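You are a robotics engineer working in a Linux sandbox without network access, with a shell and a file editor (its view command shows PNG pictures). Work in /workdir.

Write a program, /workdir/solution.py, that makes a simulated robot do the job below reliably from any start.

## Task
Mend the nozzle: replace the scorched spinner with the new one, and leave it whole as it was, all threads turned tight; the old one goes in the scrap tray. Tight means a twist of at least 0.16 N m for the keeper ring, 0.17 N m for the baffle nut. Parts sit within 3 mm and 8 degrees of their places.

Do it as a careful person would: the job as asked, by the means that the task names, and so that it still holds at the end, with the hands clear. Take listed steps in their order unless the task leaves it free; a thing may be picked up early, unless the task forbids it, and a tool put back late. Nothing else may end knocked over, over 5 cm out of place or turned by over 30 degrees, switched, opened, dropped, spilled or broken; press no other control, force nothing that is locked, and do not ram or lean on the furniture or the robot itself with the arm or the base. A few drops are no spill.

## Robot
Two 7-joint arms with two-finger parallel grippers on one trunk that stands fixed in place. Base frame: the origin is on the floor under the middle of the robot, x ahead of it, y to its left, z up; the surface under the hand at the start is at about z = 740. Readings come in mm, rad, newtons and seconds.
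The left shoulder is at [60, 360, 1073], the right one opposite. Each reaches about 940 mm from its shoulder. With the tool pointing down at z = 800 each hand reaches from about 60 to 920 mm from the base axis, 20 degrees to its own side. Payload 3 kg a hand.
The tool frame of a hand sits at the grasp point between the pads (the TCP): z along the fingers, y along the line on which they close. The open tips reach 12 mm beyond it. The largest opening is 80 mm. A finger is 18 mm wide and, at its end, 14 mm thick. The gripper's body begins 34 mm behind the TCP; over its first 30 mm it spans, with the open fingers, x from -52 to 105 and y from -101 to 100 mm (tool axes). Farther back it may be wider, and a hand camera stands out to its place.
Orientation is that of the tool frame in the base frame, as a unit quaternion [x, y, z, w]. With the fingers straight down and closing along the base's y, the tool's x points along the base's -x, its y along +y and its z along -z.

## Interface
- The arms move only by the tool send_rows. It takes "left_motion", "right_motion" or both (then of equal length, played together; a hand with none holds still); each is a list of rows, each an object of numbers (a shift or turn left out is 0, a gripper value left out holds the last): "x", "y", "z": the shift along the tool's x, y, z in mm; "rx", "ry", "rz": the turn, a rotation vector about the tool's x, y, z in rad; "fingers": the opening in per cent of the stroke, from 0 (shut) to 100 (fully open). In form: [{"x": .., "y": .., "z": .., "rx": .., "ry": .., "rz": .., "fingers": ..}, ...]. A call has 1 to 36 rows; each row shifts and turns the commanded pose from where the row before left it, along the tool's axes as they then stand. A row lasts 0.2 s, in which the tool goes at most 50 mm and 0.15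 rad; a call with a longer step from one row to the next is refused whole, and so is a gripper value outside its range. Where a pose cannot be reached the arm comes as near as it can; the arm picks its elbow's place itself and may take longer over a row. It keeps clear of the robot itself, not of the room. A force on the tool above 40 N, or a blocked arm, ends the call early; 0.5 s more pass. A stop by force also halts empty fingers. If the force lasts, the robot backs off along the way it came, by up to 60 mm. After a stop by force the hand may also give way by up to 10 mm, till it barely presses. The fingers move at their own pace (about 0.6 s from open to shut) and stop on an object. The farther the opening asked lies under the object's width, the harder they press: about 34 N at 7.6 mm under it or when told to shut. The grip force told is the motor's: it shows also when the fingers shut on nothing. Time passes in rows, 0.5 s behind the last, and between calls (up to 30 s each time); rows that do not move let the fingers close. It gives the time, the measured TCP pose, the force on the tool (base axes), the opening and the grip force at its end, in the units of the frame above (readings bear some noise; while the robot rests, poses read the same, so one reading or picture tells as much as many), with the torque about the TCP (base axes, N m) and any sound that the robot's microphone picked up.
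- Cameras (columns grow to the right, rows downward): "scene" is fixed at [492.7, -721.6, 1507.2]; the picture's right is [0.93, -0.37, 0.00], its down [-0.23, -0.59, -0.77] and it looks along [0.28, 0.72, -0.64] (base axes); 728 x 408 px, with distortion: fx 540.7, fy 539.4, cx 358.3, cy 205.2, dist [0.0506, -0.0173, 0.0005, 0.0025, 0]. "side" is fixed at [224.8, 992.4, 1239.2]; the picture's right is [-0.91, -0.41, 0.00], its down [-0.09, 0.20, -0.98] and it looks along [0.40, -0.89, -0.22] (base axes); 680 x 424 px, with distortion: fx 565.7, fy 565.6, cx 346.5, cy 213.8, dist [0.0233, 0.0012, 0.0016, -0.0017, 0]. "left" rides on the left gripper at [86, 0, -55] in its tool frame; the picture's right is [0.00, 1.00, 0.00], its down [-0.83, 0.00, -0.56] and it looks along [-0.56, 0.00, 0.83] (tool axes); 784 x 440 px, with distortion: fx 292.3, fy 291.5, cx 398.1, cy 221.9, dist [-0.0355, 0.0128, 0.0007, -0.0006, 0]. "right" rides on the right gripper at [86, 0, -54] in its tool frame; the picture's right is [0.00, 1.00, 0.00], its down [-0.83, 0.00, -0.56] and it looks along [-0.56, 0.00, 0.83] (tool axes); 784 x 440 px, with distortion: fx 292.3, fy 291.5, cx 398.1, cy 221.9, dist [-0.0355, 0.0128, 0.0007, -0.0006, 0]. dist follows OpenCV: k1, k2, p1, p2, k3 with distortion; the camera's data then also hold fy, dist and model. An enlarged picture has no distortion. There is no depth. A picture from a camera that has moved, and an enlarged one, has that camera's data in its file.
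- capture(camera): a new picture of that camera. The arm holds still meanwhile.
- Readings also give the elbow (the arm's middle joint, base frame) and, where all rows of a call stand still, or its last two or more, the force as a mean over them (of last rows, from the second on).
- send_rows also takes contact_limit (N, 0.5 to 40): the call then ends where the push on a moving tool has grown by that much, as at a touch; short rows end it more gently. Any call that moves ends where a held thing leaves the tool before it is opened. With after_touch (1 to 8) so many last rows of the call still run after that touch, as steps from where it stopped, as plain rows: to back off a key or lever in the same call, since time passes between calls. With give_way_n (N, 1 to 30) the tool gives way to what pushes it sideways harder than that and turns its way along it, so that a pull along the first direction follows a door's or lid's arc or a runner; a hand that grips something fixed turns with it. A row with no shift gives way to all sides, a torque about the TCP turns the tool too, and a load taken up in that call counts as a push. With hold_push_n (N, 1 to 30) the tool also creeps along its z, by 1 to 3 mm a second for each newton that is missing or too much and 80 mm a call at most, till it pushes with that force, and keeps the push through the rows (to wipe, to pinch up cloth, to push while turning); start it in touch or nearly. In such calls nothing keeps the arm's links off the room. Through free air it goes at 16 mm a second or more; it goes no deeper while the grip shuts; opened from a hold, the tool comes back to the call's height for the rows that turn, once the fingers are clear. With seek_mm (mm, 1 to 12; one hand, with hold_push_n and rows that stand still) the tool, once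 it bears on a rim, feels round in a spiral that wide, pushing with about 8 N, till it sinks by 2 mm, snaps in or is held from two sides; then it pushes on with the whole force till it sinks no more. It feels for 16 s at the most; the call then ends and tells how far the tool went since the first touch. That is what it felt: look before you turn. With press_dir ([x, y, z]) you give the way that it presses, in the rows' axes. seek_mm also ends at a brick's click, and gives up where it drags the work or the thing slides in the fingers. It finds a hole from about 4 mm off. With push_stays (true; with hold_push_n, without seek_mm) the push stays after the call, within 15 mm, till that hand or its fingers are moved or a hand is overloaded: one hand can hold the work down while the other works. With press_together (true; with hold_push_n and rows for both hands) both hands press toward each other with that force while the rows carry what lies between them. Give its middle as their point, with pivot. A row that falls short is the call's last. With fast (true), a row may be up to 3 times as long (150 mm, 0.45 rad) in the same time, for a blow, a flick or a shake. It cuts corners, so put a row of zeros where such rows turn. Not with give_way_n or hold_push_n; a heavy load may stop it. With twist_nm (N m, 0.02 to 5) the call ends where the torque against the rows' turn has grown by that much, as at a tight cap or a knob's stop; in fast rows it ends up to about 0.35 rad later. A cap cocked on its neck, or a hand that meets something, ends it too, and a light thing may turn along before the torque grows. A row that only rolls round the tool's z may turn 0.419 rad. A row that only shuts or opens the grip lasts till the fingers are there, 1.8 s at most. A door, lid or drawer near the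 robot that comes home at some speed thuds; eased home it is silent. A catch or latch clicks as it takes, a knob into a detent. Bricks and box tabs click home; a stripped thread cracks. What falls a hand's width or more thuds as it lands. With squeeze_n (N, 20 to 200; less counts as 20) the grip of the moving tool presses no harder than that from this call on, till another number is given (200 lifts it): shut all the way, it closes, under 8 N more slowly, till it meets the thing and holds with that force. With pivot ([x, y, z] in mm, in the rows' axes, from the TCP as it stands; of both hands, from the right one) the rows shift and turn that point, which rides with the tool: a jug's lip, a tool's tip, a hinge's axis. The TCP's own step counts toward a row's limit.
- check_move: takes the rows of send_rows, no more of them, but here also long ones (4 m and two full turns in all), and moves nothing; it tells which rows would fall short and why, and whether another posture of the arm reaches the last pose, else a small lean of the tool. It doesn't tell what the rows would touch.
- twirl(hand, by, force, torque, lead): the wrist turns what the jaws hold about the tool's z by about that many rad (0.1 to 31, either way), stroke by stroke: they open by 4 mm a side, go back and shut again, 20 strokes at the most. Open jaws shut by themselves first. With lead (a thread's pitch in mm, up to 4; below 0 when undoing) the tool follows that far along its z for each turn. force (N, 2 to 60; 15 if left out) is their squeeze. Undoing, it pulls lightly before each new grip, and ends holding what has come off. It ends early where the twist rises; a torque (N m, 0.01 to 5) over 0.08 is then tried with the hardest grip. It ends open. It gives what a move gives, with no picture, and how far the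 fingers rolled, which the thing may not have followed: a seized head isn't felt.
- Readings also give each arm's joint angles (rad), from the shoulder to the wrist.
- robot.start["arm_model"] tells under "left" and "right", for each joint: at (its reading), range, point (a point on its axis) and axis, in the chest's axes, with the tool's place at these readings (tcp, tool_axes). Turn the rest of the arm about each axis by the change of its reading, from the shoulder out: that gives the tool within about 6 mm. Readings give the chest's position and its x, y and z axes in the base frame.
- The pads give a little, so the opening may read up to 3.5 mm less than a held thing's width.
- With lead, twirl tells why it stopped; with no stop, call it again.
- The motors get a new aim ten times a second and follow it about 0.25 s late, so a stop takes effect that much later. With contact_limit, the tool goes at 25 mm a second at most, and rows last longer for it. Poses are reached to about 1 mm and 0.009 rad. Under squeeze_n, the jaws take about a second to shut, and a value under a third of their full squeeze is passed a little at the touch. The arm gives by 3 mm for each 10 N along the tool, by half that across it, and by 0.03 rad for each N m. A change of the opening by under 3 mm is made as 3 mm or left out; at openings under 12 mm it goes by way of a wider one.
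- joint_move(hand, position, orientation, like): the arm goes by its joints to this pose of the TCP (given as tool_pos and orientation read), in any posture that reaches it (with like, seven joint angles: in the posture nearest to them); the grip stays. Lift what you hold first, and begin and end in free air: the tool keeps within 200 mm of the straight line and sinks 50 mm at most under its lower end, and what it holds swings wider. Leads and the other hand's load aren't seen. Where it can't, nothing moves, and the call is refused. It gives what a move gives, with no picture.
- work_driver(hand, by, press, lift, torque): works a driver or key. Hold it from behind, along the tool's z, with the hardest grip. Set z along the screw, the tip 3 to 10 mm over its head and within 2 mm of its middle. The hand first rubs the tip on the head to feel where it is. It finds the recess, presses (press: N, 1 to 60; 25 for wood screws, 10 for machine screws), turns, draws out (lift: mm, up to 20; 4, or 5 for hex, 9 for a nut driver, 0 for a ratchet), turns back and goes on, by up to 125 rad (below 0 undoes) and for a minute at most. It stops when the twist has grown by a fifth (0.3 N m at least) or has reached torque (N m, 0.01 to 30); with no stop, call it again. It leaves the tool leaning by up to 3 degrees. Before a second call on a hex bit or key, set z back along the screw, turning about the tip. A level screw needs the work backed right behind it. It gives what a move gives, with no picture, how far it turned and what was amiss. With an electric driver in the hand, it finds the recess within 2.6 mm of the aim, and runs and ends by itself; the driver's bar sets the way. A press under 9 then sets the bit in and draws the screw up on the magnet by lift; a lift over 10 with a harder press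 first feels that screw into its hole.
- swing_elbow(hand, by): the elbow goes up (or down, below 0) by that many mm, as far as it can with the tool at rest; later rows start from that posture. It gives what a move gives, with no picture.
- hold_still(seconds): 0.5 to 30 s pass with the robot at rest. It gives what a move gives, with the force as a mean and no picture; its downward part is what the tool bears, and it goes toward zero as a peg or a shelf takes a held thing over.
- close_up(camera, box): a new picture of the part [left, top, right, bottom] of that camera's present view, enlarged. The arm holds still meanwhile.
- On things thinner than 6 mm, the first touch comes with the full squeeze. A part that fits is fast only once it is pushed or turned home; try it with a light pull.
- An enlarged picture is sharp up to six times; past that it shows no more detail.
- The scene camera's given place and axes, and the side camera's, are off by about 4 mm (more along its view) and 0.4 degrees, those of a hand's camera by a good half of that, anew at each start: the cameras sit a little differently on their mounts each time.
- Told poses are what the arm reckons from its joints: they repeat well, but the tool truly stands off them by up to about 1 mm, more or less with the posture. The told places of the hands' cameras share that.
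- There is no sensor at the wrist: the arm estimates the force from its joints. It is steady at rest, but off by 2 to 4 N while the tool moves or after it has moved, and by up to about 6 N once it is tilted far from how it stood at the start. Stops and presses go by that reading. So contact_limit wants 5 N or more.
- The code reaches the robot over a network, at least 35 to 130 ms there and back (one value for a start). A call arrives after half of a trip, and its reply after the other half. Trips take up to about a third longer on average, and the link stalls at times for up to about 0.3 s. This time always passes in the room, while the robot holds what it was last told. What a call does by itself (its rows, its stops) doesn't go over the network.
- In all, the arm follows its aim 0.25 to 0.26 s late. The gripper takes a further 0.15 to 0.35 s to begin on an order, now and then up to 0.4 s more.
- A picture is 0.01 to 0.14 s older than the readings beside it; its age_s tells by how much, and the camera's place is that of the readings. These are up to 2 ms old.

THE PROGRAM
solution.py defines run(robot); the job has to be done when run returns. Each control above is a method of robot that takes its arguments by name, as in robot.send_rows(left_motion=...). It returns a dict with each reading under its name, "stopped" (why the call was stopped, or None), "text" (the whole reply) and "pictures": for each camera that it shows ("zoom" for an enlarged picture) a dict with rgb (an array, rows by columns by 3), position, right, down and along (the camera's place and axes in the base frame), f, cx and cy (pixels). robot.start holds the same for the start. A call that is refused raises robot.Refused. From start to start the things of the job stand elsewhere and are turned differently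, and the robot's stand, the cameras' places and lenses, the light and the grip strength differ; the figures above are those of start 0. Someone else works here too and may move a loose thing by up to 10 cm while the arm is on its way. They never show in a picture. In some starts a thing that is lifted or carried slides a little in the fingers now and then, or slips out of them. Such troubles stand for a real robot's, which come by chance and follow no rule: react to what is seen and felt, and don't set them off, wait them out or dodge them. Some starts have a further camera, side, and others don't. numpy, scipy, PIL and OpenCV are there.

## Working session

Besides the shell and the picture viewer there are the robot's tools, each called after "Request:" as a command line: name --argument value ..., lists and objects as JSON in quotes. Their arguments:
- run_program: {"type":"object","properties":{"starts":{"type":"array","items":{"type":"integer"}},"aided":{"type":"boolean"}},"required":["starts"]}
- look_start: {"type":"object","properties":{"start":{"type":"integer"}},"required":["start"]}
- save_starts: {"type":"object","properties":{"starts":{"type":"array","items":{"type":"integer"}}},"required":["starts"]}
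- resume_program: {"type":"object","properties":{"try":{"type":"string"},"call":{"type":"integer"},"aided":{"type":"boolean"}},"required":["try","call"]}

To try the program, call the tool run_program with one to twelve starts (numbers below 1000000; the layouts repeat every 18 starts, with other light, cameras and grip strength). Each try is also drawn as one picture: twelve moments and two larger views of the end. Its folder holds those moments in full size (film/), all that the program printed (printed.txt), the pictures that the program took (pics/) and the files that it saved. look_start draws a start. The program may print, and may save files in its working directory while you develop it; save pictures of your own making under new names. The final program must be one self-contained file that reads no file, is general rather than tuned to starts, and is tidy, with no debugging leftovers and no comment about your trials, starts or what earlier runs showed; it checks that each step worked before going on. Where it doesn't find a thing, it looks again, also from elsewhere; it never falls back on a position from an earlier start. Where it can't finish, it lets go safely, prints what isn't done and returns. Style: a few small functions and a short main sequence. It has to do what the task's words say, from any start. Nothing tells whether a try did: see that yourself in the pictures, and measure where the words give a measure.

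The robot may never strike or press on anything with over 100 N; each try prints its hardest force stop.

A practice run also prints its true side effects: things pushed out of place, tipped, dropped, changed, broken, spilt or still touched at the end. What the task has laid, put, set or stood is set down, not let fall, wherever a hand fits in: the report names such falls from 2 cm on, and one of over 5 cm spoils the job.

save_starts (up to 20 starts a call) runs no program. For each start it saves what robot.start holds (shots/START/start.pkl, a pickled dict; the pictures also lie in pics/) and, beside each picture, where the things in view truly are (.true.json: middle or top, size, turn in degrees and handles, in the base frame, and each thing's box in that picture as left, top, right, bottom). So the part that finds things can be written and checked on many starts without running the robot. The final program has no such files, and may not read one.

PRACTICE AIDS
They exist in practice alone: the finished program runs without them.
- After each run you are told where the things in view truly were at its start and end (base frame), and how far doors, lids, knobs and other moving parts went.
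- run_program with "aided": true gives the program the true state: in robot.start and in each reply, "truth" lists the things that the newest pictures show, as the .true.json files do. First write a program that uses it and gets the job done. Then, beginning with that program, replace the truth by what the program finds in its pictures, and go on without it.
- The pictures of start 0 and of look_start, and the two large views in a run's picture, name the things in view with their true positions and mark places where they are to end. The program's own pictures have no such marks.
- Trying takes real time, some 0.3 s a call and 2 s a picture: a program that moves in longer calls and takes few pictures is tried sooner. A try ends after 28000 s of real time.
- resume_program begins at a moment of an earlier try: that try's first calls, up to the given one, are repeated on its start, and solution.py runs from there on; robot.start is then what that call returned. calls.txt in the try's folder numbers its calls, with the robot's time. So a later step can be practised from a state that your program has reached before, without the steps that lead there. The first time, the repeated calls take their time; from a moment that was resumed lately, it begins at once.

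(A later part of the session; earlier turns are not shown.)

```bash
cd /workdir && sed -n 1,560p main.py
```

```text
"""Mend the fog nozzle: swap its scorched spinner for the new one and rebuild the head.

Every step first looks at its part, then does the next thing that is missing, and is
repeated until a look shows that it is done.

Lengths are in mm and angles in rad. The place of a part is the point under its middle, and
its axis is the way its top points. Parts are found by laying their outlines over the edges
in the pictures of the hand cameras.
"""
from contextlib import suppress
from dataclasses import dataclass, field, replace
from itertools import zip_longest
from operator import itemgetter

import cv2
import numpy as np
from scipy.spatial.transform import Rotation

FIRST = itemgetter(0)
UP = np.array([0.0, 0.0, 1.0])
TABLE = 740.0        # height of the bench, until it has been felt
HEAD_TOP = 185.0     # top of the baffle nut over the bench
WALL = 9.0           # of the bumper, at its lip
TIP = 12.0           # reach of the fingertips beyond the TCP
REACH = 835.0        # level distance from the shoulder at which a hand still works
ARM = 716.0          # from shoulder to wrist, with the elbow all but straight
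TWISTS = (0.35, 0.35, 0.35, 0.28, 0.28, 0.22, 0.22)    # N m; the lower ones serve where the pads slip first
SEEN = 0.55          # edge score from which a part counts as seen
SURE = 0.15          # margin of a sighting from which the search for a better one ends
UNSEEN = 0.0, None, UP
LOOKOUTS = ((560, -130), (520, 90), (600, -380), (700, -150), (400, -130))
LEANS = (-0.45, -0.35, -0.2, 0.0, 0.1, 0.2, 0.35, 0.5, 0.7, 0.95)    # of the hand, near the bench
ALL, NEAR, FAR = (-180, 180), (-75, 75), (80, 280)    # arcs in degrees; 0 faces the camera

# The hand as boxes in the tool frame: body, its upper half, side box, camera, wrist.
HAND_BOXES = [((-22, -102, -70), (22, 102, -32)), ((-32, -102, -150), (32, 102, -70)),
              ((-53, -18, -100), (0, 18, -40)), ((0, -18, -100), (112, 18, -45)),
              ((-46, -46, -260), (46, 46, -100))]
FOREARM_BOX = ((-45, -60, -57), (250, 90, 57))    # from the wrist, x toward the elbow
# The nozzle as balls (x along its handle, y, height, radius): body and stem, handle, bail, foot.
NOZZLE_BALLS = np.array([(0, 0, h, 30) for h in range(10, 140, 15)] + [(0, 0, 155, 16), (0, 0, 176, 8)]
                        + [(x, 0, 64 - x / 6, 18) for x in range(30, 86, 9)]
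                        + [(x, y, 50, 9) for x in range(-54, 1, 9) for y in (-32, 32)]
                        + [(-54, y, 48, 8) for y in range(-24, 25, 12)]
                        + [(x, y, 0, 12) for x in (-30, 0, 30) for y in (-40, 40)], float)
TRAY_BALLS = np.array([(x, y, 24, 6) for x in range(-60, 61, 10) for y in (-50, 50)]
                      + [(x, y, 24, 6) for x in (-65, 65) for y in range(-50, 51, 10)], float)


class Mishap(Exception):
    """A step went wrong, but may be tried again."""


@dataclass(eq=False)
class Part:
    name: str
    width: float
    height: float
    seat: float             # its underside over the bench when it is home on the nozzle
    grip: float             # the TCP over its underside when it is held
    top: tuple              # the circles that show from above: (radius, height, arc)
    under: tuple = None     # those that show when it is upside down, if they differ
    faint: float = 0.0      # how much less those score than the ones of its top
    pitch: float = 0.0      # of its thread
    thread: float = 0.0     # how far over the seat its thread begins
    at: np.ndarray = None   # where it was last seen or put
    axis: np.ndarray = field(default_factory=UP.copy)
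    fast: bool = False      # tightened or snapped home
    turned: bool = False    # since it was last put on the nozzle
    tried: list = field(default_factory=list)    # (yaw, lean) of the grips that missed it

    def middle(self, axis):
        """From its place to its middle."""
        return (abs(axis[2]) * self.height + np.hypot(*axis[:2]) * self.width) / 2 * UP

    def edges(self, places, axis, eye):
        """Points along each edge that the eye would see, for each of the places."""
        middles, circles = places + self.middle(axis), self.top
        sight = eye - middles.mean(0)
        if sight @ axis < 0:
            axis, circles = -axis, self.under or self.top
        if sight @ axis < 0.2 * np.linalg.norm(sight):
            circles = [circle for circle in circles if circle[0] > self.width / 2 - 2]
        side = np.cross(axis, eye - middles)[:, None]
        side /= np.linalg.norm(side, axis=-1, keepdims=True)
        bases, front = (middles - self.height / 2 * axis)[:, None], np.cross(side, axis)
        for radius, height, (first, last) in circles:
            angle = np.radians(np.arange(first + 5, last, 10))[:, None]
            yield bases + height * axis + radius * (np.cos(angle) * front + np.sin(angle) * side)
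        if abs(axis[2]) < 0.5:
            for flank in (side, -side):
                along = np.arange(1, self.height, 2)[:, None] * axis
                yield bases + (self.width / 2 - 0.7) * flank + along


@dataclass
class Load:
    """A part in the fingers: its width there, and its middle and axis in the tool frame."""
    part: Part
    width: float
    middle: np.ndarray
    axis: np.ndarray


def make_parts():
    teeth = ((14.1, 9, ALL), (23.5, 8.9, NEAR), (23.5, 0.5, NEAR))
    back = ((14.1, 15, ALL), (23.3, 16, ALL), (23.3, 16, FAR), (23.5, 7.5, NEAR))
    return (Part('rubber bumper', 59, 54, 116, 41,
                 ((28.7, 53.9, ALL), (20.6, 52.2, ALL), (22.6, 54, FAR), (28.7, 0.3, NEAR)),
                 ((28.4, 53.9, ALL), (24.6, 52.6, ALL), (25.1, 54, NEAR), (28.7, 0.3, NEAR))),
            Part('baffle nut', 25, 12, 173, 15,
                 ((3.4, 12, ALL), (12, 11.7, FAR), (12.1, 0.3, NEAR)),
                 ((3.3, 11.2, ALL), (4.1, 12, ALL), (12, 11.7, FAR), (12.1, 0.3, NEAR)),
                 faint=0.12, pitch=1.0, thread=6.1),
            Part('baffle disc', 35, 8, 165, 14,
                 ((17, 8, FAR), (17.5, 7.6, NEAR), (4.6, 8, ALL), (17.5, 0.6, NEAR))),
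            Part('keeper ring', 38, 15, 149.3, 21,
                 ((14.1, 15, ALL), (14.1, 15, ALL), (18.7, 14.9, ALL), (18.7, 0.3, NEAR)),
                 ((14.1, 14, ALL), (15.1, 15, ALL), (18.7, 14.9, ALL), (18.7, 0.3, NEAR)),
                 faint=0.15, pitch=1.5, thread=5.2),
            Part('scorched spinner', 47, 16, 140, 14.5, teeth, back),
            Part('new spinner', 47, 16, 140, 14.5, teeth, back))


# ---------------------------------------------------------------- pictures

def level(a, b):
    """Distance between places as seen from above."""
    return np.linalg.norm((np.asarray(a) - b)[..., :2], axis=-1)


def heading(turn):
    return np.array([np.cos(turn), np.sin(turn), 0.0])


def bearing(vector):
    return np.arctan2(vector[1], vector[0])


def grid(centre, reach, step):
    """A block of points round the centre, out to `reach` (x, y, z)."""
    axes = [np.arange(-int(r / step), int(r / step) + 1) * step for r in reach]
    return centre + np.stack(np.meshgrid(*axes, indexing='ij'), -1)


class View:
    """One picture, with the camera that took it."""

    def __init__(self, picture, shift):
        self.camera = picture
        self.eye = np.asarray(picture['position']) + shift
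        self.light = np.log(picture['rgb'].astype(np.float32) + 15)
        self.fields = {}

    def project(self, points):
        camera, ray = self.camera, points - self.eye
        depth = np.maximum(ray @ camera['along'], 1.0)
        x, y = ray @ camera['right'] / depth, ray @ camera['down'] / depth
        if 'dist' in camera:
            k1, k2, p1, p2, _ = camera['dist']
            r2 = x * x + y * y
            gain = 1 + k1 * r2 + k2 * r2 * r2
            x, y = (x * gain + 2 * p1 * x * y + p2 * (r2 + 2 * x * x),
                    y * gain + 2 * p2 * x * y + p1 * (r2 + 2 * y * y))
        return np.stack([camera['cx'] + camera['f'] * x,
                         camera['cy'] + camera.get('fy', camera['f']) * y], -1).astype(np.float32)

    def colours(self, points):
        """Log red, green and blue at a table of points; 0 outside the picture."""
        return cv2.remap(self.light, self.project(points), None, cv2.INTER_LINEAR)

    def edge_field(self, blur):
        """Direction (as a doubled angle) and local prominence of the edges."""
        light = cv2.GaussianBlur(self.light, (0, 0), blur)
        gx, gy = cv2.Sobel(light, -1, 1, 0) / 8, cv2.Sobel(light, -1, 0, 1) / 8
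        size = np.sqrt((gx * gx + gy * gy).sum(2)) + 1e-6
        way = np.dstack([(gx * gx - gy * gy).sum(2), (2 * gx * gy).sum(2)])
        usual = cv2.GaussianBlur(size, (0, 0), 1 + 4 * blur) + 0.006 / blur
        return way / (size * (size / 2 + usual))[..., None]

    def match(self, part, axis, places, slack):
        """How well the part, give or take `slack`, lies on edges at each of the places."""
        blur = slack * self.camera['f'] / np.linalg.norm(self.eye - places.mean(0)) / 2
        blur = round(max(0.8, blur), 1)
        if blur not in self.fields:
            self.fields[blur] = self.edge_field(blur)
        votes = []
        for points in part.edges(places, axis, self.eye):
            pixels = self.project(points)
            tx, ty = np.moveaxis(np.gradient(pixels, axis=1), -1, 0)
            a, b = np.moveaxis(cv2.remap(self.fields[blur], pixels, None, cv2.INTER_LINEAR), -1, 0)
            votes.append((a * (ty * ty - tx * tx) - 2 * b * tx * ty) / (tx * tx + ty * ty + 1e-9))
        return np.hstack(votes).mean(1)


def peak(views, part, axis, places, slack):
    """The best score at any of the places, and that place."""
    scores = np.mean([view.match(part, axis, places, slack) for view in views], 0)
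    return scores.max(), places[scores.argmax()]


def fit(views, part, guess, reach, axis=UP):
    """The score and the place where the part fits best, within `reach` (x, y, z) of the guess."""
    best, near = np.asarray(guess), reach
    for step in (1.0, 0.4, 0.15):
        places = grid(best, near, step).reshape(-1, 3)
        places = places[(np.abs(places - guess) <= np.add(reach, 0.01)).all(1)]
        score, best = peak(views, part, axis, places, step)
        near = np.minimum(reach, 2.5 * step)
    return score, best


def fit_tilted(views, part, trials, reach):
    """Score, place and axis of the part, from the best of the trials (axis, places)."""
    poses = [(*peak(views, part, axis, places.reshape(-1, 3), 1.5), axis) for axis, places in trials]
    likely = sorted(poses, key=FIRST)[-40:]
    return max(((*fit(views, part, guess, reach, axis), axis) for _, guess, axis in likely), key=FIRST)


def bench_map(height, reach=(330, 520, 0)):
    """Points 2 mm apart over the part of the bench where the hands work."""
    return grid(np.array([620, -100, height]), reach, 2.0)[:, :, 0]


def tint(view, table, points):
    """The colours at the points, less the bench's own colour; nan outside the picture."""
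    everywhere = view.colours(bench_map(table)[::4, ::4])
    colours = view.colours(points)
    colours[colours[..., 0] < 2.5] = np.nan
    return colours - np.median(everywhere[everywhere[..., 0] > 2.5], axis=0)


def is_bare(tints):
    return (np.abs(tints[..., 0] - tints[..., 2]) < 0.22) & (np.abs(tints[..., 1]) < 0.5)


def summits(places, scores, apart):
    """Up to three places, well apart, where the scores are highest."""
    for _ in range(3):
        if scores.max() > 0.3:
            best = places[scores.argmax()]
            yield best
            scores = np.where(level(places, best) < apart, 0, scores)


def likely_places(view, table, part, height):
    """Places in a wide picture that may hold the part upright."""
    places = bench_map(height)
    tints = tint(view, table, places + part.middle(UP))
    covered = np.float32(~is_bare(tints) & ~np.isnan(tints[..., 0]))
    trials = places[cv2.blur(covered, (int(part.width / 2),) * 2) > 0.3][:32000]
    return summits(trials, view.match(part, UP, trials, 2.0), 20) if len(trials) else []


def changed_places(view, before, table, part, known):
    """Places where something has come to lie since the picture before, but for the known balls."""
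    places = bench_map(table, (400, 760, 0))    # what was dropped may have rolled far
    points = places + part.middle(UP)
    tints = tint(view, table, points)
    fresh = ~is_bare(tints) & (np.abs(tints - tint(before, table, points)).max(-1) > 0.25)
    sight = (points - view.eye) / np.linalg.norm(points - view.eye, axis=-1, keepdims=True)
    for middle, radius in known:
        fresh &= np.linalg.norm(np.cross(sight, middle - view.eye), axis=-1) > radius
    density = cv2.GaussianBlur(np.float32(fresh), (0, 0), part.width / 6)
    return summits(places.reshape(-1, 3), density.ravel(), part.width)


def is_scorched(view, table, spinner, place, axis):
    """The two spinners have one shape, but the scorched one is dark brown."""
    ring = replace(spinner, top=((22, 7, ALL),), under=((22, 12, ALL),))
    red, green, blue = np.median(tint(view, table, next(ring.edges(place[None], axis, view.eye)))[0], 0)
    return red - blue - green > 1.0


def tray_outline(view, table):
    """Middle and turn of the yellow tray, and how much of it shows (1 for all)."""
    points = bench_map(table + 17)
    red, green, blue = np.moveaxis(tint(view, table, points), -1, 0)
    yellow = np.uint8((green - blue > 0.55) & (red - green < 0.75 * (green - blue)))
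    yellow = cv2.morphologyEx(yellow, cv2.MORPH_OPEN, np.ones((3, 3)))
    outlines = cv2.findContours(yellow, cv2.RETR_EXTERNAL, cv2.CHAIN_APPROX_NONE)[0]
    if not outlines:
        return None, 0.0, 0.0
    columns, rows = max(outlines, key=cv2.contourArea)[:, 0].T
    middle, (a, b), turn = cv2.minAreaRect(np.float32(points[rows, columns, :2]))
    shown = min(max(a, b) / 130, min(a, b) / 100)
    return np.array([*middle, table + 4]), np.radians(turn if a > b else turn + 90), shown


def handle_direction(views, foot):
    """The turn at which a dark bar stands out from the nozzle's body."""
    bar = np.array([[(x, y, 64) for x in range(44, 90, 4)] for y in (0, -6, 6, -26, 26)], float)
    turns = np.radians(np.arange(0, 360, 2))
    contrast = []
    for turn in turns:
        points = foot + Rotation.from_euler('z', turn).apply(bar.reshape(-1, 3)).reshape(bar.shape)
        shades = [view.colours(points)[..., 2] for view in views]
        contrast.append(sum(np.maximum(s[3:].min(0) - s[:3].max(0), 0).mean() for s in shades))
    return turns[np.argmax(contrast)]


# ---------------------------------------------------------------- hands

def attitude(yaw, lean=0.0):
    """Tool axes: pointing down, turned by `yaw`, then leant about the closing line."""
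    return Rotation.from_euler('ZY', [yaw, np.pi + lean]).as_matrix()


def rotation_between(a, b):
    return Rotation.from_matrix(a.T @ b).as_rotvec()


class Hand:
    """One arm. Rows start from the commanded pose, so that is tracked beside the measured one."""

    def __init__(self, robot, side):
        self.robot, self.side = robot, side
        self.sign = 1 if side == 'left' else -1
        self.shoulder = np.array([60.0, 360 * self.sign, 1073])
        self.middle_yaw = -1.2 * self.sign
        self.camera_shift = np.zeros(3)
        self.camera_doubt = 8    # how far off the camera's height may be
        self.load = None
        self.read(robot.start, resync=True)
        self.opening = self.gap    # the last one asked for
        self.first_joints = self.joints

    def read(self, reply, resync=False):
        self.position = np.array(reply[self.side + '_tool_pos'], float)
        self.axes = Rotation.from_quat(reply[self.side + '_orientation']).as_matrix()
        self.gap, self.joints = reply[self.side + '_finger_gap'], reply[self.side + '_joint angles']
        self.text, self.stopped = reply['text'], reply['stopped']
        if resync or self.stopped or 'out of reach' in self.text:
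            self.aim, self.aim_axes = self.position, self.axes

    def yaw(self):
        turn = np.arctan2(-self.aim_axes[0, 1], self.aim_axes[1, 1]) - self.middle_yaw
        return self.middle_yaw + (turn + np.pi) % (2 * np.pi) - np.pi

    def lean(self):
        return np.arcsin(self.aim_axes[2, 0])

    def rows(self, stops, step, turn=0.14):
        """Rows that lead through the stops (place, yaw, lean), each with the pose it ends in."""
        place, axes, yaw, lean = self.aim, self.aim_axes, self.yaw(), self.lean()
        for goal, goal_yaw, goal_lean in stops:
            swing = abs(goal_yaw - yaw) + abs(goal_lean - lean) + 0.03
            count = int(max(np.linalg.norm(goal - place) / step, swing / turn)) + 1
            for line in np.linspace([*place, yaw, lean], [*goal, goal_yaw, goal_lean], count + 1)[1:]:
                after = attitude(*line[3:])
                values = [*(line[:3] - place) @ axes, *rotation_between(axes, after)]
                place, axes, (yaw, lean) = line[:3], after, line[3:]
                yield dict(zip(('x', 'y', 'z', 'rx', 'ry', 'rz'), map(float, values))), place, axes

    def send(self, rows, resync=False, **options):
        self.read(self.robot.send_rows(**{self.side + '_motion': rows}, **options), resync)
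        if self.load and ('left the tool' in self.text or self.gap < 2):
            self.load.part.at, self.load = None, None
            raise Mishap('it slipped out of the fingers')
        if 'out of reach' in self.text:
            raise Mishap('the arm does not reach there')

    def follow(self, stops, step=40, **options):
        """Move straight from stop to stop; True if something stopped the hand on the way."""
        path = list(self.rows(stops, step))
        for i in range(0, len(path), 36):
            _, self.aim, self.aim_axes = path[i:i + 36][-1]
            self.send([row for row, _, _ in path[i:i + 36]], **options)
            if self.stopped:
                return True
        self.aim = self.aim + (self.position - self.aim) / 2
        drift = rotation_between(self.aim_axes, self.axes)
        self.aim_axes = self.aim_axes @ Rotation.from_rotvec(drift / 2).as_matrix()
        return False

    def feel(self, place, **options):
        return self.follow([(place, self.yaw(), self.lean())], **options)

    def go(self, stops, **options):
        if self.follow(stops, **options):
            raise Mishap('the hand met something')

    def move(self, place, yaw=None, lean=None, **options):
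        yaw, lean = self.yaw() if yaw is None else yaw, self.lean() if lean is None else lean
        self.go([(place, yaw, lean)], **options)

    def reaches(self, stops):
        rows = [row for row, _, _ in self.rows(stops, 60, 0.3)]
        return 'fall short' not in self.robot.check_move(**{self.side + '_motion': rows})['text']

    def repose(self, like):
        """Keep the tool's pose, but take the posture nearest to these joint angles if the arm can."""
        pose = {'position': self.position.tolist(),
                'orientation': Rotation.from_matrix(self.axes).as_quat().tolist()}
        with suppress(self.robot.Refused):
            self.read(self.robot.joint_move(hand=self.side, like=list(like), **pose), resync=True)

    def open(self, gap):
        self.load, self.opening = None, gap
        self.send([{'fingers': min(100.0, gap / 0.8)}])

    def close(self, width, give=3.5):
        self.send([{'fingers': 0.0}], squeeze_n=200)
        if not width - give < self.gap < width + 2:
            raise Mishap(f'the fingers closed to {self.gap} mm, not on the part')

    def twirl(self, **options):
        """Returns how far the fingers rolled."""
        reply = self.robot.twirl(hand=self.side, force=30, **options)
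        self.read(reply, resync=True)
        return reply.get('fingers rolled', 0.0)

    def look(self):
        picture = self.robot.capture(camera=self.side)['pictures'][self.side]
        return View(picture, self.axes @ self.camera_shift)

    def close_up(self, wide, part, place, margin):
        """An enlarged picture of the part and the margin round it."""
        corners = grid(0, (1, 1, 1), 1.0).reshape(-1, 3)
        pixels = wide.project(place + part.middle(UP) + corners * (part.width / 2 + np.array(margin)))
        size = np.array(wide.light.shape[1::-1])
        half = np.clip(np.ptp(pixels, axis=0) / size, 1 / 6, 1).max() * size / 2
        middle = np.clip((pixels.min(0) + pixels.max(0)) / 2, half, size - half)
        box = [int(v) for v in (*(middle - half), *(middle + half))]
        picture = self.robot.close_up(camera=self.side, box=box)['pictures']['zoom']
        return View(picture, self.axes @ self.camera_shift)


def room_round(boxes, origins, axes, balls):
    """The least room between the balls and the boxes, set at each of the origins."""
    low, high = np.array(boxes, float).transpose(1, 0, 2)[:, :, None, None]
    centres = (balls[:, :3] - origins[:, None]) @ axes
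    outside = np.maximum(0, np.maximum(low - centres, centres - high))
    return (np.linalg.norm(outside, axis=-1) - balls[:, 3]).min()


def forearm(hand, path, axes):
    """The places of the wrist while the TCP is at the points of the path, and the forearm's axes."""
    flange = path - 207 * axes[:, 2]
    arm = Rotation.from_euler('ZY', [bearing(hand.shoulder - flange[0]), -0.3]).as_matrix()
    inward = arm[:, 0] - (arm[:, 0] @ axes[:, 2]) * axes[:, 2]
    return flange + 88 * inward / np.linalg.norm(inward), arm


def clearance(hand, path, axes, gap, balls, table):
    """The least room round hand and forearm while the TCP is at the points of the path."""
    fingers = [((-9, -gap / 2 - 15, -34), (9, gap / 2 + 15, TIP)),
               ((-9, -gap / 2 - 26, -34), (9, gap / 2 + 26, -14))]
    return min(room_round(HAND_BOXES + fingers, path, axes, balls),
               room_round([FOREARM_BOX], *forearm(hand, path, axes), balls),
               path[:, 2].min() + (np.array(HAND_BOXES) * axes[2]).min(1).sum(1).min() - table)


# ---------------------------------------------------------------- the bench

class Bench:
    """The hands, and what is known of the things before them."""

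    def __init__(self, robot):
        self.robot = robot
        self.left, self.right = Hand(robot, 'left'), Hand(robot, 'right')
        self.parts = make_parts()
        self.bumper, self.nut, self.disc, self.keeper, self.old, self.new = self.parts
        self.table = TABLE
        self.foot = None        # where the nozzle's axis meets the bench
        self.handle = 0.0       # turn of the nozzle's handle
        self.tray = None        # middle of its floor, and its turn
        self.bare = False       # which points of the bench map were seen to be bare
        self.leaflet = np.zeros((0, 4))    # as balls
        self.before = []        # the pictures from the lookouts before anything was moved

    def other(self, hand):
        return self.left if hand is self.right else self.right

    def on_nozzle(self, part):
        return part.at[2] > self.table + 100

    def cocked(self, part):
        return self.on_nozzle(part) and part.axis[2] < 1

    def seat(self, part):
        return self.foot + part.seat * UP

    def obstacles(self, but):
        """Balls (x, y, z, radius) that cover all that is known to stand there, but for one part."""
        def placed(balls, origin, turn):
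            return np.c_[origin + Rotation.from_euler('z', turn).apply(balls[:, :3]), balls[:, 3]]
        balls = [placed(NOZZLE_BALLS, self.foot, self.handle), self.leaflet]
        if self.tray:
            balls.append(placed(TRAY_BALLS, self.tray[0] - 4 * UP, self.tray[1]))
        for part in self.parts:
            if part is not but and part.at is not None:
                top = part.at + 2 * part.middle(part.axis)
                balls.append([[*(top - part.width / 3 * UP), part.width / 2 + 2]])
        return np.vstack(balls)


def clear_height(bench, hand):
    """The height of the TCP at which fingers and load pass over the nozzle."""
    hanging = hand.load.middle[2] + hand.load.part.width / 2 if hand.load else 0
    return bench.table + HEAD_TOP + 15 + max(TIP, hanging)


def way_up(bench, hand, place, yaw, lean):
    """Stops from a pose out along the tool, then straight up till the hand is over everything."""
    corner = place - attitude(yaw, lean)[:, 2] * max(0, bench.table + 75 - place[2]) / np.cos(lean)
    top = corner + max(0, clear_height(bench, hand) - corner[2]) * UP
    return [(place, yaw, lean), (corner, yaw, lean), (top, yaw, lean)]


def rise_clear(bench, hand):
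    if hand.aim[2] < clear_height(bench, hand) - 2:
        hand.go(way_up(bench, hand, hand.aim, hand.yaw(), hand.lean())[1:], step=20)


def travel(bench, hand, place, yaw, lean=0.0):
    """Bring the hand to a pose: over everything, and warily where it may meet something."""
    stops = [(place, yaw, lean)]
    aside = np.linalg.norm(((place - hand.aim) @ hand.aim_axes)[:2])
    if aside > 8 or abs(yaw - hand.yaw()) + abs(lean - hand.lean()) > 0.1:
        *stops, top = way_up(bench, hand, place, yaw, lean)
        rise_clear(bench, hand)
        hand.move(*top)
    if place[2] < min(hand.aim[2], clear_height(bench, hand)) - 1:
        hand.go(stops[::-1], step=5, contact_limit=10)
    elif np.linalg.norm(place - hand.aim) > 2:
        hand.go(stops[:1], step=20)


def rest(bench, hand):
    place = np.array([400, 470 * hand.sign, bench.table + 350])
    if np.linalg.norm(hand.aim - place) > 20:
        travel(bench, hand, place, 0.0)


def use(bench, hand):
    """Clear the bench for one hand."""
    rest(bench, bench.other(hand))
    return hand


def attitudes(hand):
    for lean in LEANS:
        for yaw in hand.middle_yaw + np.arange(-2.7, 2.71, 0.15):
            yield yaw, lean, attitude(yaw, lean)


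def choose(bench, hand, part, poses, least_room=-6):
    """Of the poses (cost, TCP, yaw, lean), the best one that has room round it and is in reach."""
    balls, rated = bench.obstacles(but=part), []
    for cost, tcp, yaw, lean in poses:
        stops, axes = way_up(bench, hand, tcp, yaw, lean), attitude(yaw, lean)
        path = np.r_[np.linspace(tcp, stops[1][0], 5), np.linspace(stops[1][0], stops[2][0], 10)]
        room = clearance(hand, path, axes, part.width + 16, balls, bench.table)
        stretch = np.linalg.norm(forearm(hand, path, axes)[0] - hand.shoulder, axis=1)
        if room > least_room and stretch.max() < ARM:
            strain = abs(stretch.max() - 520) / 50 + 4 * max(0, 235 - stretch.min(), stretch.max() - 695)
            cost += strain + 10 * abs(lean) + 3 * (lean != 0) + 2 * abs(yaw - bearing(tcp - hand.shoulder))
            rated.append((cost + (200 - 20 * room if room < 1 else -min(room, 14)), stops))
    start = way_up(bench, hand, hand.aim, hand.yaw(), hand.lean())[1:]
```

```bash
cd /workdir && sed -n 560,1080p main.py
```

```text
    start = way_up(bench, hand, hand.aim, hand.yaw(), hand.lean())[1:]
    higher, lower = (0, 10) if hand.load else (part.width / 2 + 5, 0)
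    for _, ((tcp, yaw, lean), corner, (top, _, _)) in sorted(rated, key=FIRST)[:80]:
        if hand.reaches([*start, (top + higher * UP, yaw, lean), corner, (tcp - lower * UP, yaw, lean)]):
            return tcp, yaw, lean
    raise Mishap('no pose of the hand has room there')


def by_wall(bench, part, lean):
    """Off the nozzle the rubber bumper stays round only if it is held by its wall."""
    return part is bench.bumper and part.axis[2] == 1 and lean == 0 and not bench.on_nozzle(part)


def plan_grip(bench, hand, part, least_room=-6):
    """A grip across the part's axis that lets the hand right it; if there is no room, by its faces."""
    middle, back = part.at + part.middle(part.axis), part.grip - part.height / 2
    if bench.on_nozzle(part):
        yaw = (bearing(part.axis) + np.pi / 2) % np.pi - np.pi / 2
        return middle + back * part.axis[2] * UP, yaw, 0.0
    poses = []
    for yaw, lean, axes in attitudes(hand):
        tcp = middle - (back if part.axis[2] == 1 else 8) * axes[:, 2]
        tcp[2] = max(tcp[2], bench.table + 2 + TIP * np.cos(lean) + 9 * np.sin(abs(lean)))
        if by_wall(bench, part, lean):
            tcp = part.at + (part.height + 1) * UP + (part.width - WALL) / 2 * axes[:, 1]
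        skew = abs(part.axis @ axes[:, 1])
        cost = 150 * sum(np.hypot(yaw - y, lean - l) < 0.4 for y, l in part.tried)
        if skew < 0.08:
            righted = max(attitude(0, later)[2] @ (part.axis @ axes) for later in LEANS)
            poses.append((cost - 100 * righted, tcp, yaw, lean))
        elif skew > 0.75:
            poses.append((cost + 220 - 100 * skew, tcp, yaw, lean))
    return choose(bench, hand, part, poses, least_room)


def plan_release(bench, hand, spot):
    """A pose in which the held part rests on the spot, as upright as it can."""
    load, poses = hand.load, []
    for yaw, lean, axes in attitudes(hand):
        axis = axes @ load.axis
        poses.append((-1000 * axis[2], spot + load.part.middle(axis) - axes @ load.middle, yaw, lean))
    return choose(bench, hand, load.part, poses)


# ---------------------------------------------------------------- finding things

def survey(bench):
    """Wide pictures of the bench, from one lookout after another."""
    hand = use(bench, bench.right)
    for x, y in LOOKOUTS:
        travel(bench, hand, np.array([x, y, bench.table + 340]), 0.0, 0.15)
        if hand.gap < 78:
            hand.open(80)
        view = hand.look()
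        bench.bare = bench.bare | is_bare(tint(view, bench.table, bench_map(bench.table)))
        note_tray(bench, view)
        yield view


def note_tray(bench, view):
    """Note where the tray is, if the picture shows all of it."""
    middle, turn, shown = tray_outline(view, bench.table)
    whole = 0.95 < shown < 1.25
    if whole:
        bench.tray = middle, turn
    return whole


def leaflet_balls(bench):
    """The leaflet leans back over ground at the far edge of the map that was never seen bare."""
    points = bench_map(bench.table)
    covered = 1 - cv2.morphologyEx(np.uint8(bench.bare), cv2.MORPH_OPEN, np.ones((12, 12)))
    for middle in [bench.foot, *(bench.tray or [])[:1]]:
        covered[level(points, middle) < 88] = 0
    patches = cv2.connectedComponents(covered)[1]
    depth = 2 * cv2.distanceTransform(covered * np.isin(patches, patches[-1]), cv2.DIST_L2, 3)[::8, ::8]
    tops = (points[::8, ::8] + (1.4 * depth[..., None] - 16) * UP)[(depth > 4) & (depth < 160)]
    return np.c_[tops, np.full(len(tops), 12)]


def best_pose(view, part, guess, reach, upright, lying):
    """Score, place and axis of the part near the guess; in doubt it rests as it last did."""
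    def merit(pose):
        return pose[0] + 0.045 * (pose[2][2] == part.axis[2])
    best = *fit([view], part, guess, reach), UP
    if part.under and not upright:
        flipped = *fit([view], part, guess, reach, -UP), -UP
        best = flipped if merit(flipped) + part.faint > merit(best) else best
    if lying:
        span = 180 if part.axis[2] else 78
        turns, places = bearing(part.axis) + np.radians(range(-span, span, 3)), grid(guess, reach, 1.5)
        on_rim = fit_tilted([view], part, [(heading(turn), places) for turn in turns], (2, 2, 0))
        best = max(best, on_rim, key=merit)
    return best


def guesses(bench, wide, before, part, height):
    """Places in a wide picture that are worth a closer look, and whether a thing is new there."""
    known = [(other.at + other.middle(other.axis), np.hypot(other.width, other.height) / 2 + 3)
             for other in bench.parts if other is not part and other.at is not None]
    for place in likely_places(wide, bench.table, part, height):
        if all(level(place, middle) > radius for middle, radius in known):
            yield place, False
    if before:
        known += [(bench.foot + up * UP, 42) for up in (125, 165)]
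        yield from ((place, True) for place in changed_places(wide, before, bench.table, part, known))


def search(bench, part, height):
    """The best sighting (margin, place, axis) on the bench of a part that rests at that height."""
    raised, best = height > bench.table, UNSEEN
    reach = (14, 14, 4 * raised)
    for wide, before in zip_longest(survey(bench), bench.before):
        for guess, fresh in guesses(bench, wide, before, part, height):
            if (level(guess, bench.leaflet[:, :3]) < 30).sum() > 8:
                continue
            view = bench.right.close_up(wide, part, guess, reach)
            score, place, axis = best_pose(view, part, guess, reach, raised, fresh)
            if part in (bench.old, bench.new):
                score *= is_scorched(wide, bench.table, part, place, axis) == (part is bench.old)
            least = SEEN + (0.05 if raised else -0.07 if fresh else 0.25)
            best = max(best, (score - least, place, axis), key=FIRST)
        if best[0] > SURE:
            break
    return best


def look_round(bench, part):
    """The best sighting, from three sides, of a part on the nozzle: level, or cocked on the stem."""
    hand, guess, views = use(bench, bench.right), bench.seat(part) + 16 * UP, []
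    for yaw in (1.0, 0.0, -1.0):
        travel(bench, hand, bench.foot + (HEAD_TOP + 65) * UP, yaw)
        views.append(hand.close_up(hand.look(), part, guess, 15))
    heights, offsets = grid(guess, (0, 0, 18), 1.5)[0], np.arange(1.5, 18, 1.5)[:, None, None]
    trials = [(np.cos(tilt) * UP + np.sin(tilt) * heading(turn), heights + offsets * heading(turn))
              for tilt in np.radians(range(11, 57, 5)) for turn in np.radians(range(0, 360, 8))]
    poses = fit_tilted(views, part, trials, (2, 2, 2)), (*fit(views, part, guess, (1, 1, 18)), UP)
    score, place, axis = max(poses, key=FIRST)
    return score - SEEN + 0.08, place, axis


def inspect(bench, hand, part):
    """Look for the part from over its last place; True if it is there."""
    seated, guess, reach = bench.on_nozzle(part), part.at, (14, 14, hand.camera_doubt)
    if seated:
        rise = 8 + part.height / 5
        guess, reach = bench.seat(part) + (rise - 3) * UP, (0.8, 2, rise)
        travel(bench, hand, bench.seat(part) + (part.height + 55) * UP, 0.0)
    else:
        tcp, yaw, lean = plan_grip(bench, hand, part)
        pose = np.array([*part.at[:2], clear_height(bench, hand)]), yaw, 0.0
        if part.axis[2] == 1 or not hand.reaches([pose]):
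            pose = tcp - 55 * attitude(yaw, lean)[:, 2], yaw, lean
        travel(bench, hand, *pose)
    view = hand.close_up(hand.look(), part, guess, reach)
    score, place, axis = best_pose(view, part, guess, reach, seated, part.axis[2] == 0)
    if score < SEEN - (0.1 if seated or axis[2] == 0 else 0):
        return False
    part.at = np.array([*bench.foot[:2], place[2]] if seated else [*place[:2], guess[2]])
    part.axis = axis
    return True


def nearest_hand(bench, place):
    if level(place, bench.right.shoulder) < max(REACH, level(place, bench.left.shoulder)):
        return bench.right
    return bench.left


def pick_hand(bench, part, first):
    """The hand that is to take the part: the first choice, unless only the other one has room."""
    first = bench.right if bench.on_nozzle(part) else first or nearest_hand(bench, part.at)
    for least_room in (1, -6):
        for hand in (first, bench.other(first)):
            with suppress(Mishap):
                plan_grip(bench, use(bench, hand), part, least_room)
                return hand
    raise Mishap('neither hand can get at it')


def find(bench, part, first=None):
    """Measure the part, wherever it is now, and return the hand that is to take it."""
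    for _ in range(3):
        if part.at is not None and not bench.cocked(part):
            hand = pick_hand(bench, part, first)
            if inspect(bench, hand, part):
                return hand
        last, sighting = part.at, search(bench, part, bench.table)
        if sighting[0] <= SURE:
            sighting = max(sighting, look_round(bench, part), key=FIRST)
        _, part.at, part.axis = sighting
        if part.at is not None and (bench.cocked(part) or last is not None and level(last, part.at) < 5):
            return pick_hand(bench, part, first)
    raise Mishap('it is nowhere to be seen')


def see_nozzle(bench, hand):
    """Where the hand's camera takes the bumper to sit."""
    bumper = bench.bumper
    guess = search(bench, bumper, bench.table + bumper.seat)[1]
    if guess is None:
        raise Mishap('the nozzle is nowhere to be seen')
    views, top = [], HEAD_TOP - bumper.seat
    for over in (60, 22):
        travel(bench, hand, guess + (top + over) * UP, 0.0)
        views.append(hand.close_up(hand.look(), bumper, guess, 10))
    bore = bench.nut.top[0][0], top, ALL
    score, place = fit(views, replace(bumper, top=(*bumper.top, bore)), guess, (9, 9, 6))
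    if score < SEEN - 0.1:
        raise Mishap('the head of the nozzle is not clear to see')
    return place


def feel_nozzle(bench, hand, top):
    """Touch the nut from above and pinch it both ways, for the nozzle's height and axis."""
    nut, views = bench.nut, []
    hand.open(0)
    if not hand.feel(top, step=1.5, contact_limit=6):
        raise Mishap('the top of the nozzle was not felt')
    top[2] = hand.position[2] - TIP
    for yaw, across in ((np.pi / 2, 0), (0.0, 1)):
        hand.move(top + 60 * UP, yaw)
        hand.open(nut.width + 20)
        views.append(hand.look())
        hand.move(top + (nut.grip - nut.height) * UP, step=5, contact_limit=10)
        hand.close(nut.width)
        top[across] = hand.position[across]
        hand.open(nut.width + 20)
        hand.move(hand.aim + 25 * UP)
    bench.foot = top - HEAD_TOP * UP
    bench.table, bench.handle = bench.foot[2], handle_direction(views, bench.foot)


# ---------------------------------------------------------------- handling

def grasp(bench, hand, part):
    """Close the fingers on a part that has just been found."""
    tcp, yaw, lean = plan_grip(bench, hand, part)
    axes, wall = attitude(yaw, lean), by_wall(bench, part, lean)
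    axis, width = part.axis @ axes, WALL if wall else part.width
    part.tried.append((yaw, lean))
    hand.open(width + 15)
    travel(bench, hand, tcp - 55 * axes[:, 2], yaw, lean)
    if hand.follow([(tcp, yaw, lean)], step=4, contact_limit=8) and np.linalg.norm(hand.position - tcp) > 6:
        raise Mishap('the fingers met something')
    if abs(axis[1]) > 0.5:
        axis, width = np.array([0, np.sign(axis[1]), 0]), part.height
    hand.close(width, give=width / 2 if part is bench.bumper else 3.5)
    middle = (part.at + part.middle(part.axis) - hand.position) @ axes
    middle[1] = -(part.width - WALL) / 2 - 0.8 if wall else 0
    hand.load, part.tried = Load(part, width, middle, axis), []


def turn_left(part, rise):
    """The turn that moves a threaded part by `rise`, and a little more."""
    return min(31, 4 + 2 * np.pi * max(rise, 0) / part.pitch)


def unscrew(bench, hand, part):
    """Turn the gripped part up its thread until it follows a light pull."""
    free = bench.seat(part) + (part.grip + part.thread) * UP
    rise, load, hand.load = free[2] - part.at[2] - part.grip, hand.load, None
    for _ in range(8):
        rise += hand.twirl(by=-turn_left(part, rise), lead=-part.pitch) * part.pitch / (2 * np.pi)
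        if 'come off' not in hand.text:
            hand.open(part.width + 12)
            hand.move(free - max(rise, 0) * UP, lean=0.0, step=5, contact_limit=10)
            if rise > 0.3:
                continue
            hand.close(part.width)
            if hand.feel(hand.aim + 9 * UP, step=1, contact_limit=12):
                hand.open(part.width + 12)
                hand.move(free, lean=0.0, step=5, contact_limit=10)
                continue
        hand.load = load
        return
    raise Mishap('it does not come off its thread')


def lift(bench, hand, part):
    """Take the gripped part off the nozzle, or off the bench."""
    if bench.on_nozzle(part):
        if part.pitch and not bench.cocked(part):
            unscrew(bench, hand, part)
        part.fast = False
        if hand.feel(np.array([*hand.aim[:2], clear_height(bench, hand)]), step=5, contact_limit=30):
            hand.open(part.width + 12)
            raise Mishap('it does not come off')
    else:
        hand.move(hand.aim - 20 * hand.aim_axes[:, 2], step=10)


def free_spot(bench, part, hands):
    """A bare place near the nozzle, with room for the hands that will work there."""
    points = bench_map(bench.table)
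    room = 2 * cv2.distanceTransform(np.pad(np.uint8(bench.bare), 1), cv2.DIST_L2, 3)[1:-1, 1:-1]
    lacks = [90 - room, 190 - level(points, bench.foot), (points[..., 0] - bench.foot[0]) / 4]
    for other in bench.parts:
        if other is not part and other.at is not None:
            lacks.append((135 if bench.bumper in (part, other) else 95) - level(points, other.at))
    for hand in hands:
        lacks.append(np.abs(level(points, hand.shoulder) - 540) - 160)
    if bench.tray:
        lacks.append(160 - level(points, bench.tray[0]))
    cost = level(points, bench.foot) + 30 * np.maximum(np.max(lacks, 0), 0)
    return points.reshape(-1, 3)[cost.argmin()]


def set_down(bench, hand, spot):
    """Lower the held part till it rests on the spot, and let go."""
    tcp, yaw, lean = plan_release(bench, hand, spot)
    axes, load = attitude(yaw, lean), hand.load
    travel(bench, hand, tcp - 16 * axes[:, 2], yaw, lean)
    if not hand.feel(tcp - 25 * UP, step=2, contact_limit=6):
        raise Mishap('the bench was not felt')
    axis = axes @ load.axis
    load.part.at = np.array([*(hand.position + axes @ load.middle)[:2], spot[2]])
    load.part.axis = UP if axis[2] > 0.6 else heading(bearing(axis))
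    hand.open(load.width + 12)
    hand.move(hand.aim - 30 * axes[:, 2], step=10)


def park(bench, hand, also=None):
    set_down(bench, hand, free_spot(bench, hand.load.part, {hand, also or bench.right}))


def slide(hand, part, guess):
    """How far the held part has slid down in the fingers from where it should be."""
    score, place = fit([hand.close_up(hand.look(), part, guess, 6)], part, guess, (1, 1, 6))
    if score < SEEN - 0.2:
        raise Mishap('it does not sit well in the fingers')
    return guess[2] - place[2] if score > SEEN and guess[2] - place[2] > 1.5 else 0


def insert(bench, hand, part):
    """Lower the held part over the nozzle's axis as far as it goes, and let go."""
    offset = attitude(0.0) @ hand.load.middle - part.middle(UP)
    travel(bench, hand, bench.foot + (HEAD_TOP + 20) * UP - offset, 0.0)
    if part is bench.bumper:    # the finger inside it stops just over the nut
        end = lowest = bench.foot + (HEAD_TOP + TIP + 2) * UP - offset * (1, 1, 0)
    else:
        offset[2] -= slide(hand, part, hand.position + offset)
        end = bench.seat(part) + part.thread * UP - offset
        lowest = end - 3 * UP
    hand.move(bench.foot + (HEAD_TOP + 8) * UP - offset, step=5)
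    hand.feel(lowest, step=2, contact_limit=6)
    if hand.position[2] > end[2] + 1.8:
        hand.send([{}] * 3, resync=True, hold_push_n=8, seek_mm=5)
    if hand.position[2] > end[2] + 4:
        hand.move(hand.aim + 10 * UP, step=5)
        raise Mishap('it does not go over the stem')
    part.at, part.fast, part.turned = bench.seat(part), False, False
    hand.open(hand.gap + 12)


def tighten(bench, hand, part):
    """Turn the gripped part down its thread until the twist asked for is felt twice."""
    home = bench.seat(part) + part.grip * UP
    rise, firm, idle, hand.load = part.at[2] - bench.seat(part)[2], 0, 0, None
    while firm < 2:
        if idle == len(TWISTS):
            raise Mishap('it does not turn tight')
        rolled = hand.twirl(by=turn_left(part, rise), lead=part.pitch, torque=TWISTS[idle])
        part.turned = True
        if 'torque asked for' in hand.text:
            firm += 1
        elif rise <= 0 or rolled < 1:
            idle += 1
        rise -= rolled * part.pitch / (2 * np.pi)
        hand.move(home + max(rise, 0) * UP, lean=0.0, step=5, contact_limit=10)
    part.fast = True


def press_home(bench, hand, part):
    """Push the gripped bumper down until it snaps onto its seat."""
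    firm = hand.feel(hand.aim - 16 * UP, step=1, contact_limit=24)
    part.fast = firm or 'snap' in hand.text
    hand.open(80)


def empty_hands(bench):
    """Set down what is still held, and lift the hands clear."""
    for hand in (bench.right, bench.left):
        if hand.load and hand.load.part.fast:
            hand.open(hand.load.width + 12)
        elif hand.load:
            park(bench, hand)
        if hand.aim[2] < clear_height(bench, hand):
            hand.open(hand.opening)
            rise_clear(bench, hand)


def recover(bench):
    """After a mishap: empty the hands, and unwind the arms well away from everything."""
    for hand in (bench.right, bench.left):
        if hand.joints[3] < 0.45:    # an elbow that has gone past straight does not come back by rows
            hand.repose([*hand.joints[:3], 1.0, *hand.joints[4:]])
    empty_hands(bench)
    for hand in (bench.right, bench.left):
        with suppress(Mishap):
            rest(bench, hand)
            hand.repose(hand.first_joints)


# ---------------------------------------------------------------- the job

def find_nozzle(bench):
    """See and feel the nozzle, and set the hand's camera right by the difference."""
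    hand = bench.right
    seen = see_nozzle(bench, hand)
    feel_nozzle(bench, hand, seen + (HEAD_TOP - bench.bumper.seat) * UP)
    hand.camera_shift, hand.camera_doubt = (bench.seat(bench.bumper) - seen) @ attitude(0.0), 0
    for part in bench.parts[:-1]:
        part.at, part.fast = bench.seat(part), True
    return True


def take_stock(bench, part):
    """Picture the bench as it stands, and find the part on it."""
    bench.before = list(survey(bench))
    bench.leaflet = leaflet_balls(bench)
    _, part.at, part.axis = search(bench, part, bench.table)
    if part.at is None:
        raise Mishap('it is nowhere to be seen')
    return True


def take_off(bench, part):
    """Done once the part is seen on the bench."""
    hand = find(bench, part)
    if not bench.on_nozzle(part):
        return True
    grasp(bench, hand, part)
    lift(bench, hand, part)
    park(bench, hand)


def scrap(bench, part):
    """Done once the part is seen flat in the tray. It is righted, and changes hands, on the bench."""
    if not bench.tray and not any(bench.tray for _ in survey(bench)):
        raise Mishap('the tray is nowhere to be seen')
    bringer = nearest_hand(bench, bench.tray[0])
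    near = part.at is not None and level(part.at, bringer.shoulder) < 780
    hand = find(bench, part, bringer if near else None)
    if abs(part.axis[2]) == 1:
        part.axis = UP    # either face may lie up in the tray
        if level(part.at, bench.tray[0]) < 50:
            return True
    grasp(bench, hand, part)
    lift(bench, hand, part)
    if hand is not bringer or hand.load.axis[2] > -0.9:
        return park(bench, hand, also=bringer)
    toward = bearing(bench.tray[0] - hand.shoulder)
    lookout = bench.tray[0] - 90 * heading(toward)
    travel(bench, hand, np.array([*lookout[:2], clear_height(bench, hand)]), toward)
    if not note_tray(bench, hand.look()):
        bench.tray = None
        raise Mishap('the tray is not where it was')
    set_down(bench, hand, bench.tray[0])


def put_on(bench, part):
    """Done once the part is seen on its seat, and was turned tight or pressed home if it needs that."""
    hand = find(bench, part)
    if not bench.on_nozzle(part) or bench.cocked(part):
        grasp(bench, hand, part)
        lift(bench, hand, part)
        ready = hand is bench.right and hand.load.axis[2] < -0.999
        return insert(bench, hand, part) if ready else park(bench, hand)
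    rise = part.at[2] - bench.seat(part)[2]
    if rise < 2.3 and (part.fast or not (part.pitch or part is bench.bumper)):
        return True
    grasp(bench, hand, part)
    if part is bench.bumper and rise < 5:
        press_home(bench, hand, part)
    elif part.pitch and not part.turned:
        tighten(bench, hand, part)
    else:
        lift(bench, hand, part)
        park(bench, hand)


def withdraw(bench):
    empty_hands(bench)
    for hand in (bench.right, bench.left):
        rest(bench, hand)
    return True


def until_done(bench, words, step, *parts):
    """Repeat a step until it finds nothing left to do, tidying up after each mishap."""
    mishaps, untidy = 0, False
    for _ in range(24):
        try:
            if untidy:
                recover(bench)
            untidy = False
            if mishaps >= 9:
                break
            if step(bench, *parts):
                return True
        except (Mishap, bench.robot.Refused) as mishap:
            print(f'{words}: {mishap}')
            mishaps, untidy = mishaps + 1, True
    return False


def run(robot):
    bench = Bench(robot)
    head = [bench.bumper, bench.nut, bench.disc, bench.keeper]
    steps = [('find the nozzle', find_nozzle),
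             ('find the new spinner', take_stock, bench.new),
             *((f'take off the {part.name}', take_off, part) for part in head),
             ('scrap the scorched spinner', scrap, bench.old),
             *((f'put on the {part.name}', put_on, part) for part in [bench.new, *reversed(head)])]
    while steps and until_done(bench, *steps[0]):
        steps.pop(0)
    until_done(bench, 'withdraw the hands', withdraw)
    for words, *_ in steps:
        print('Not done:', words)
```

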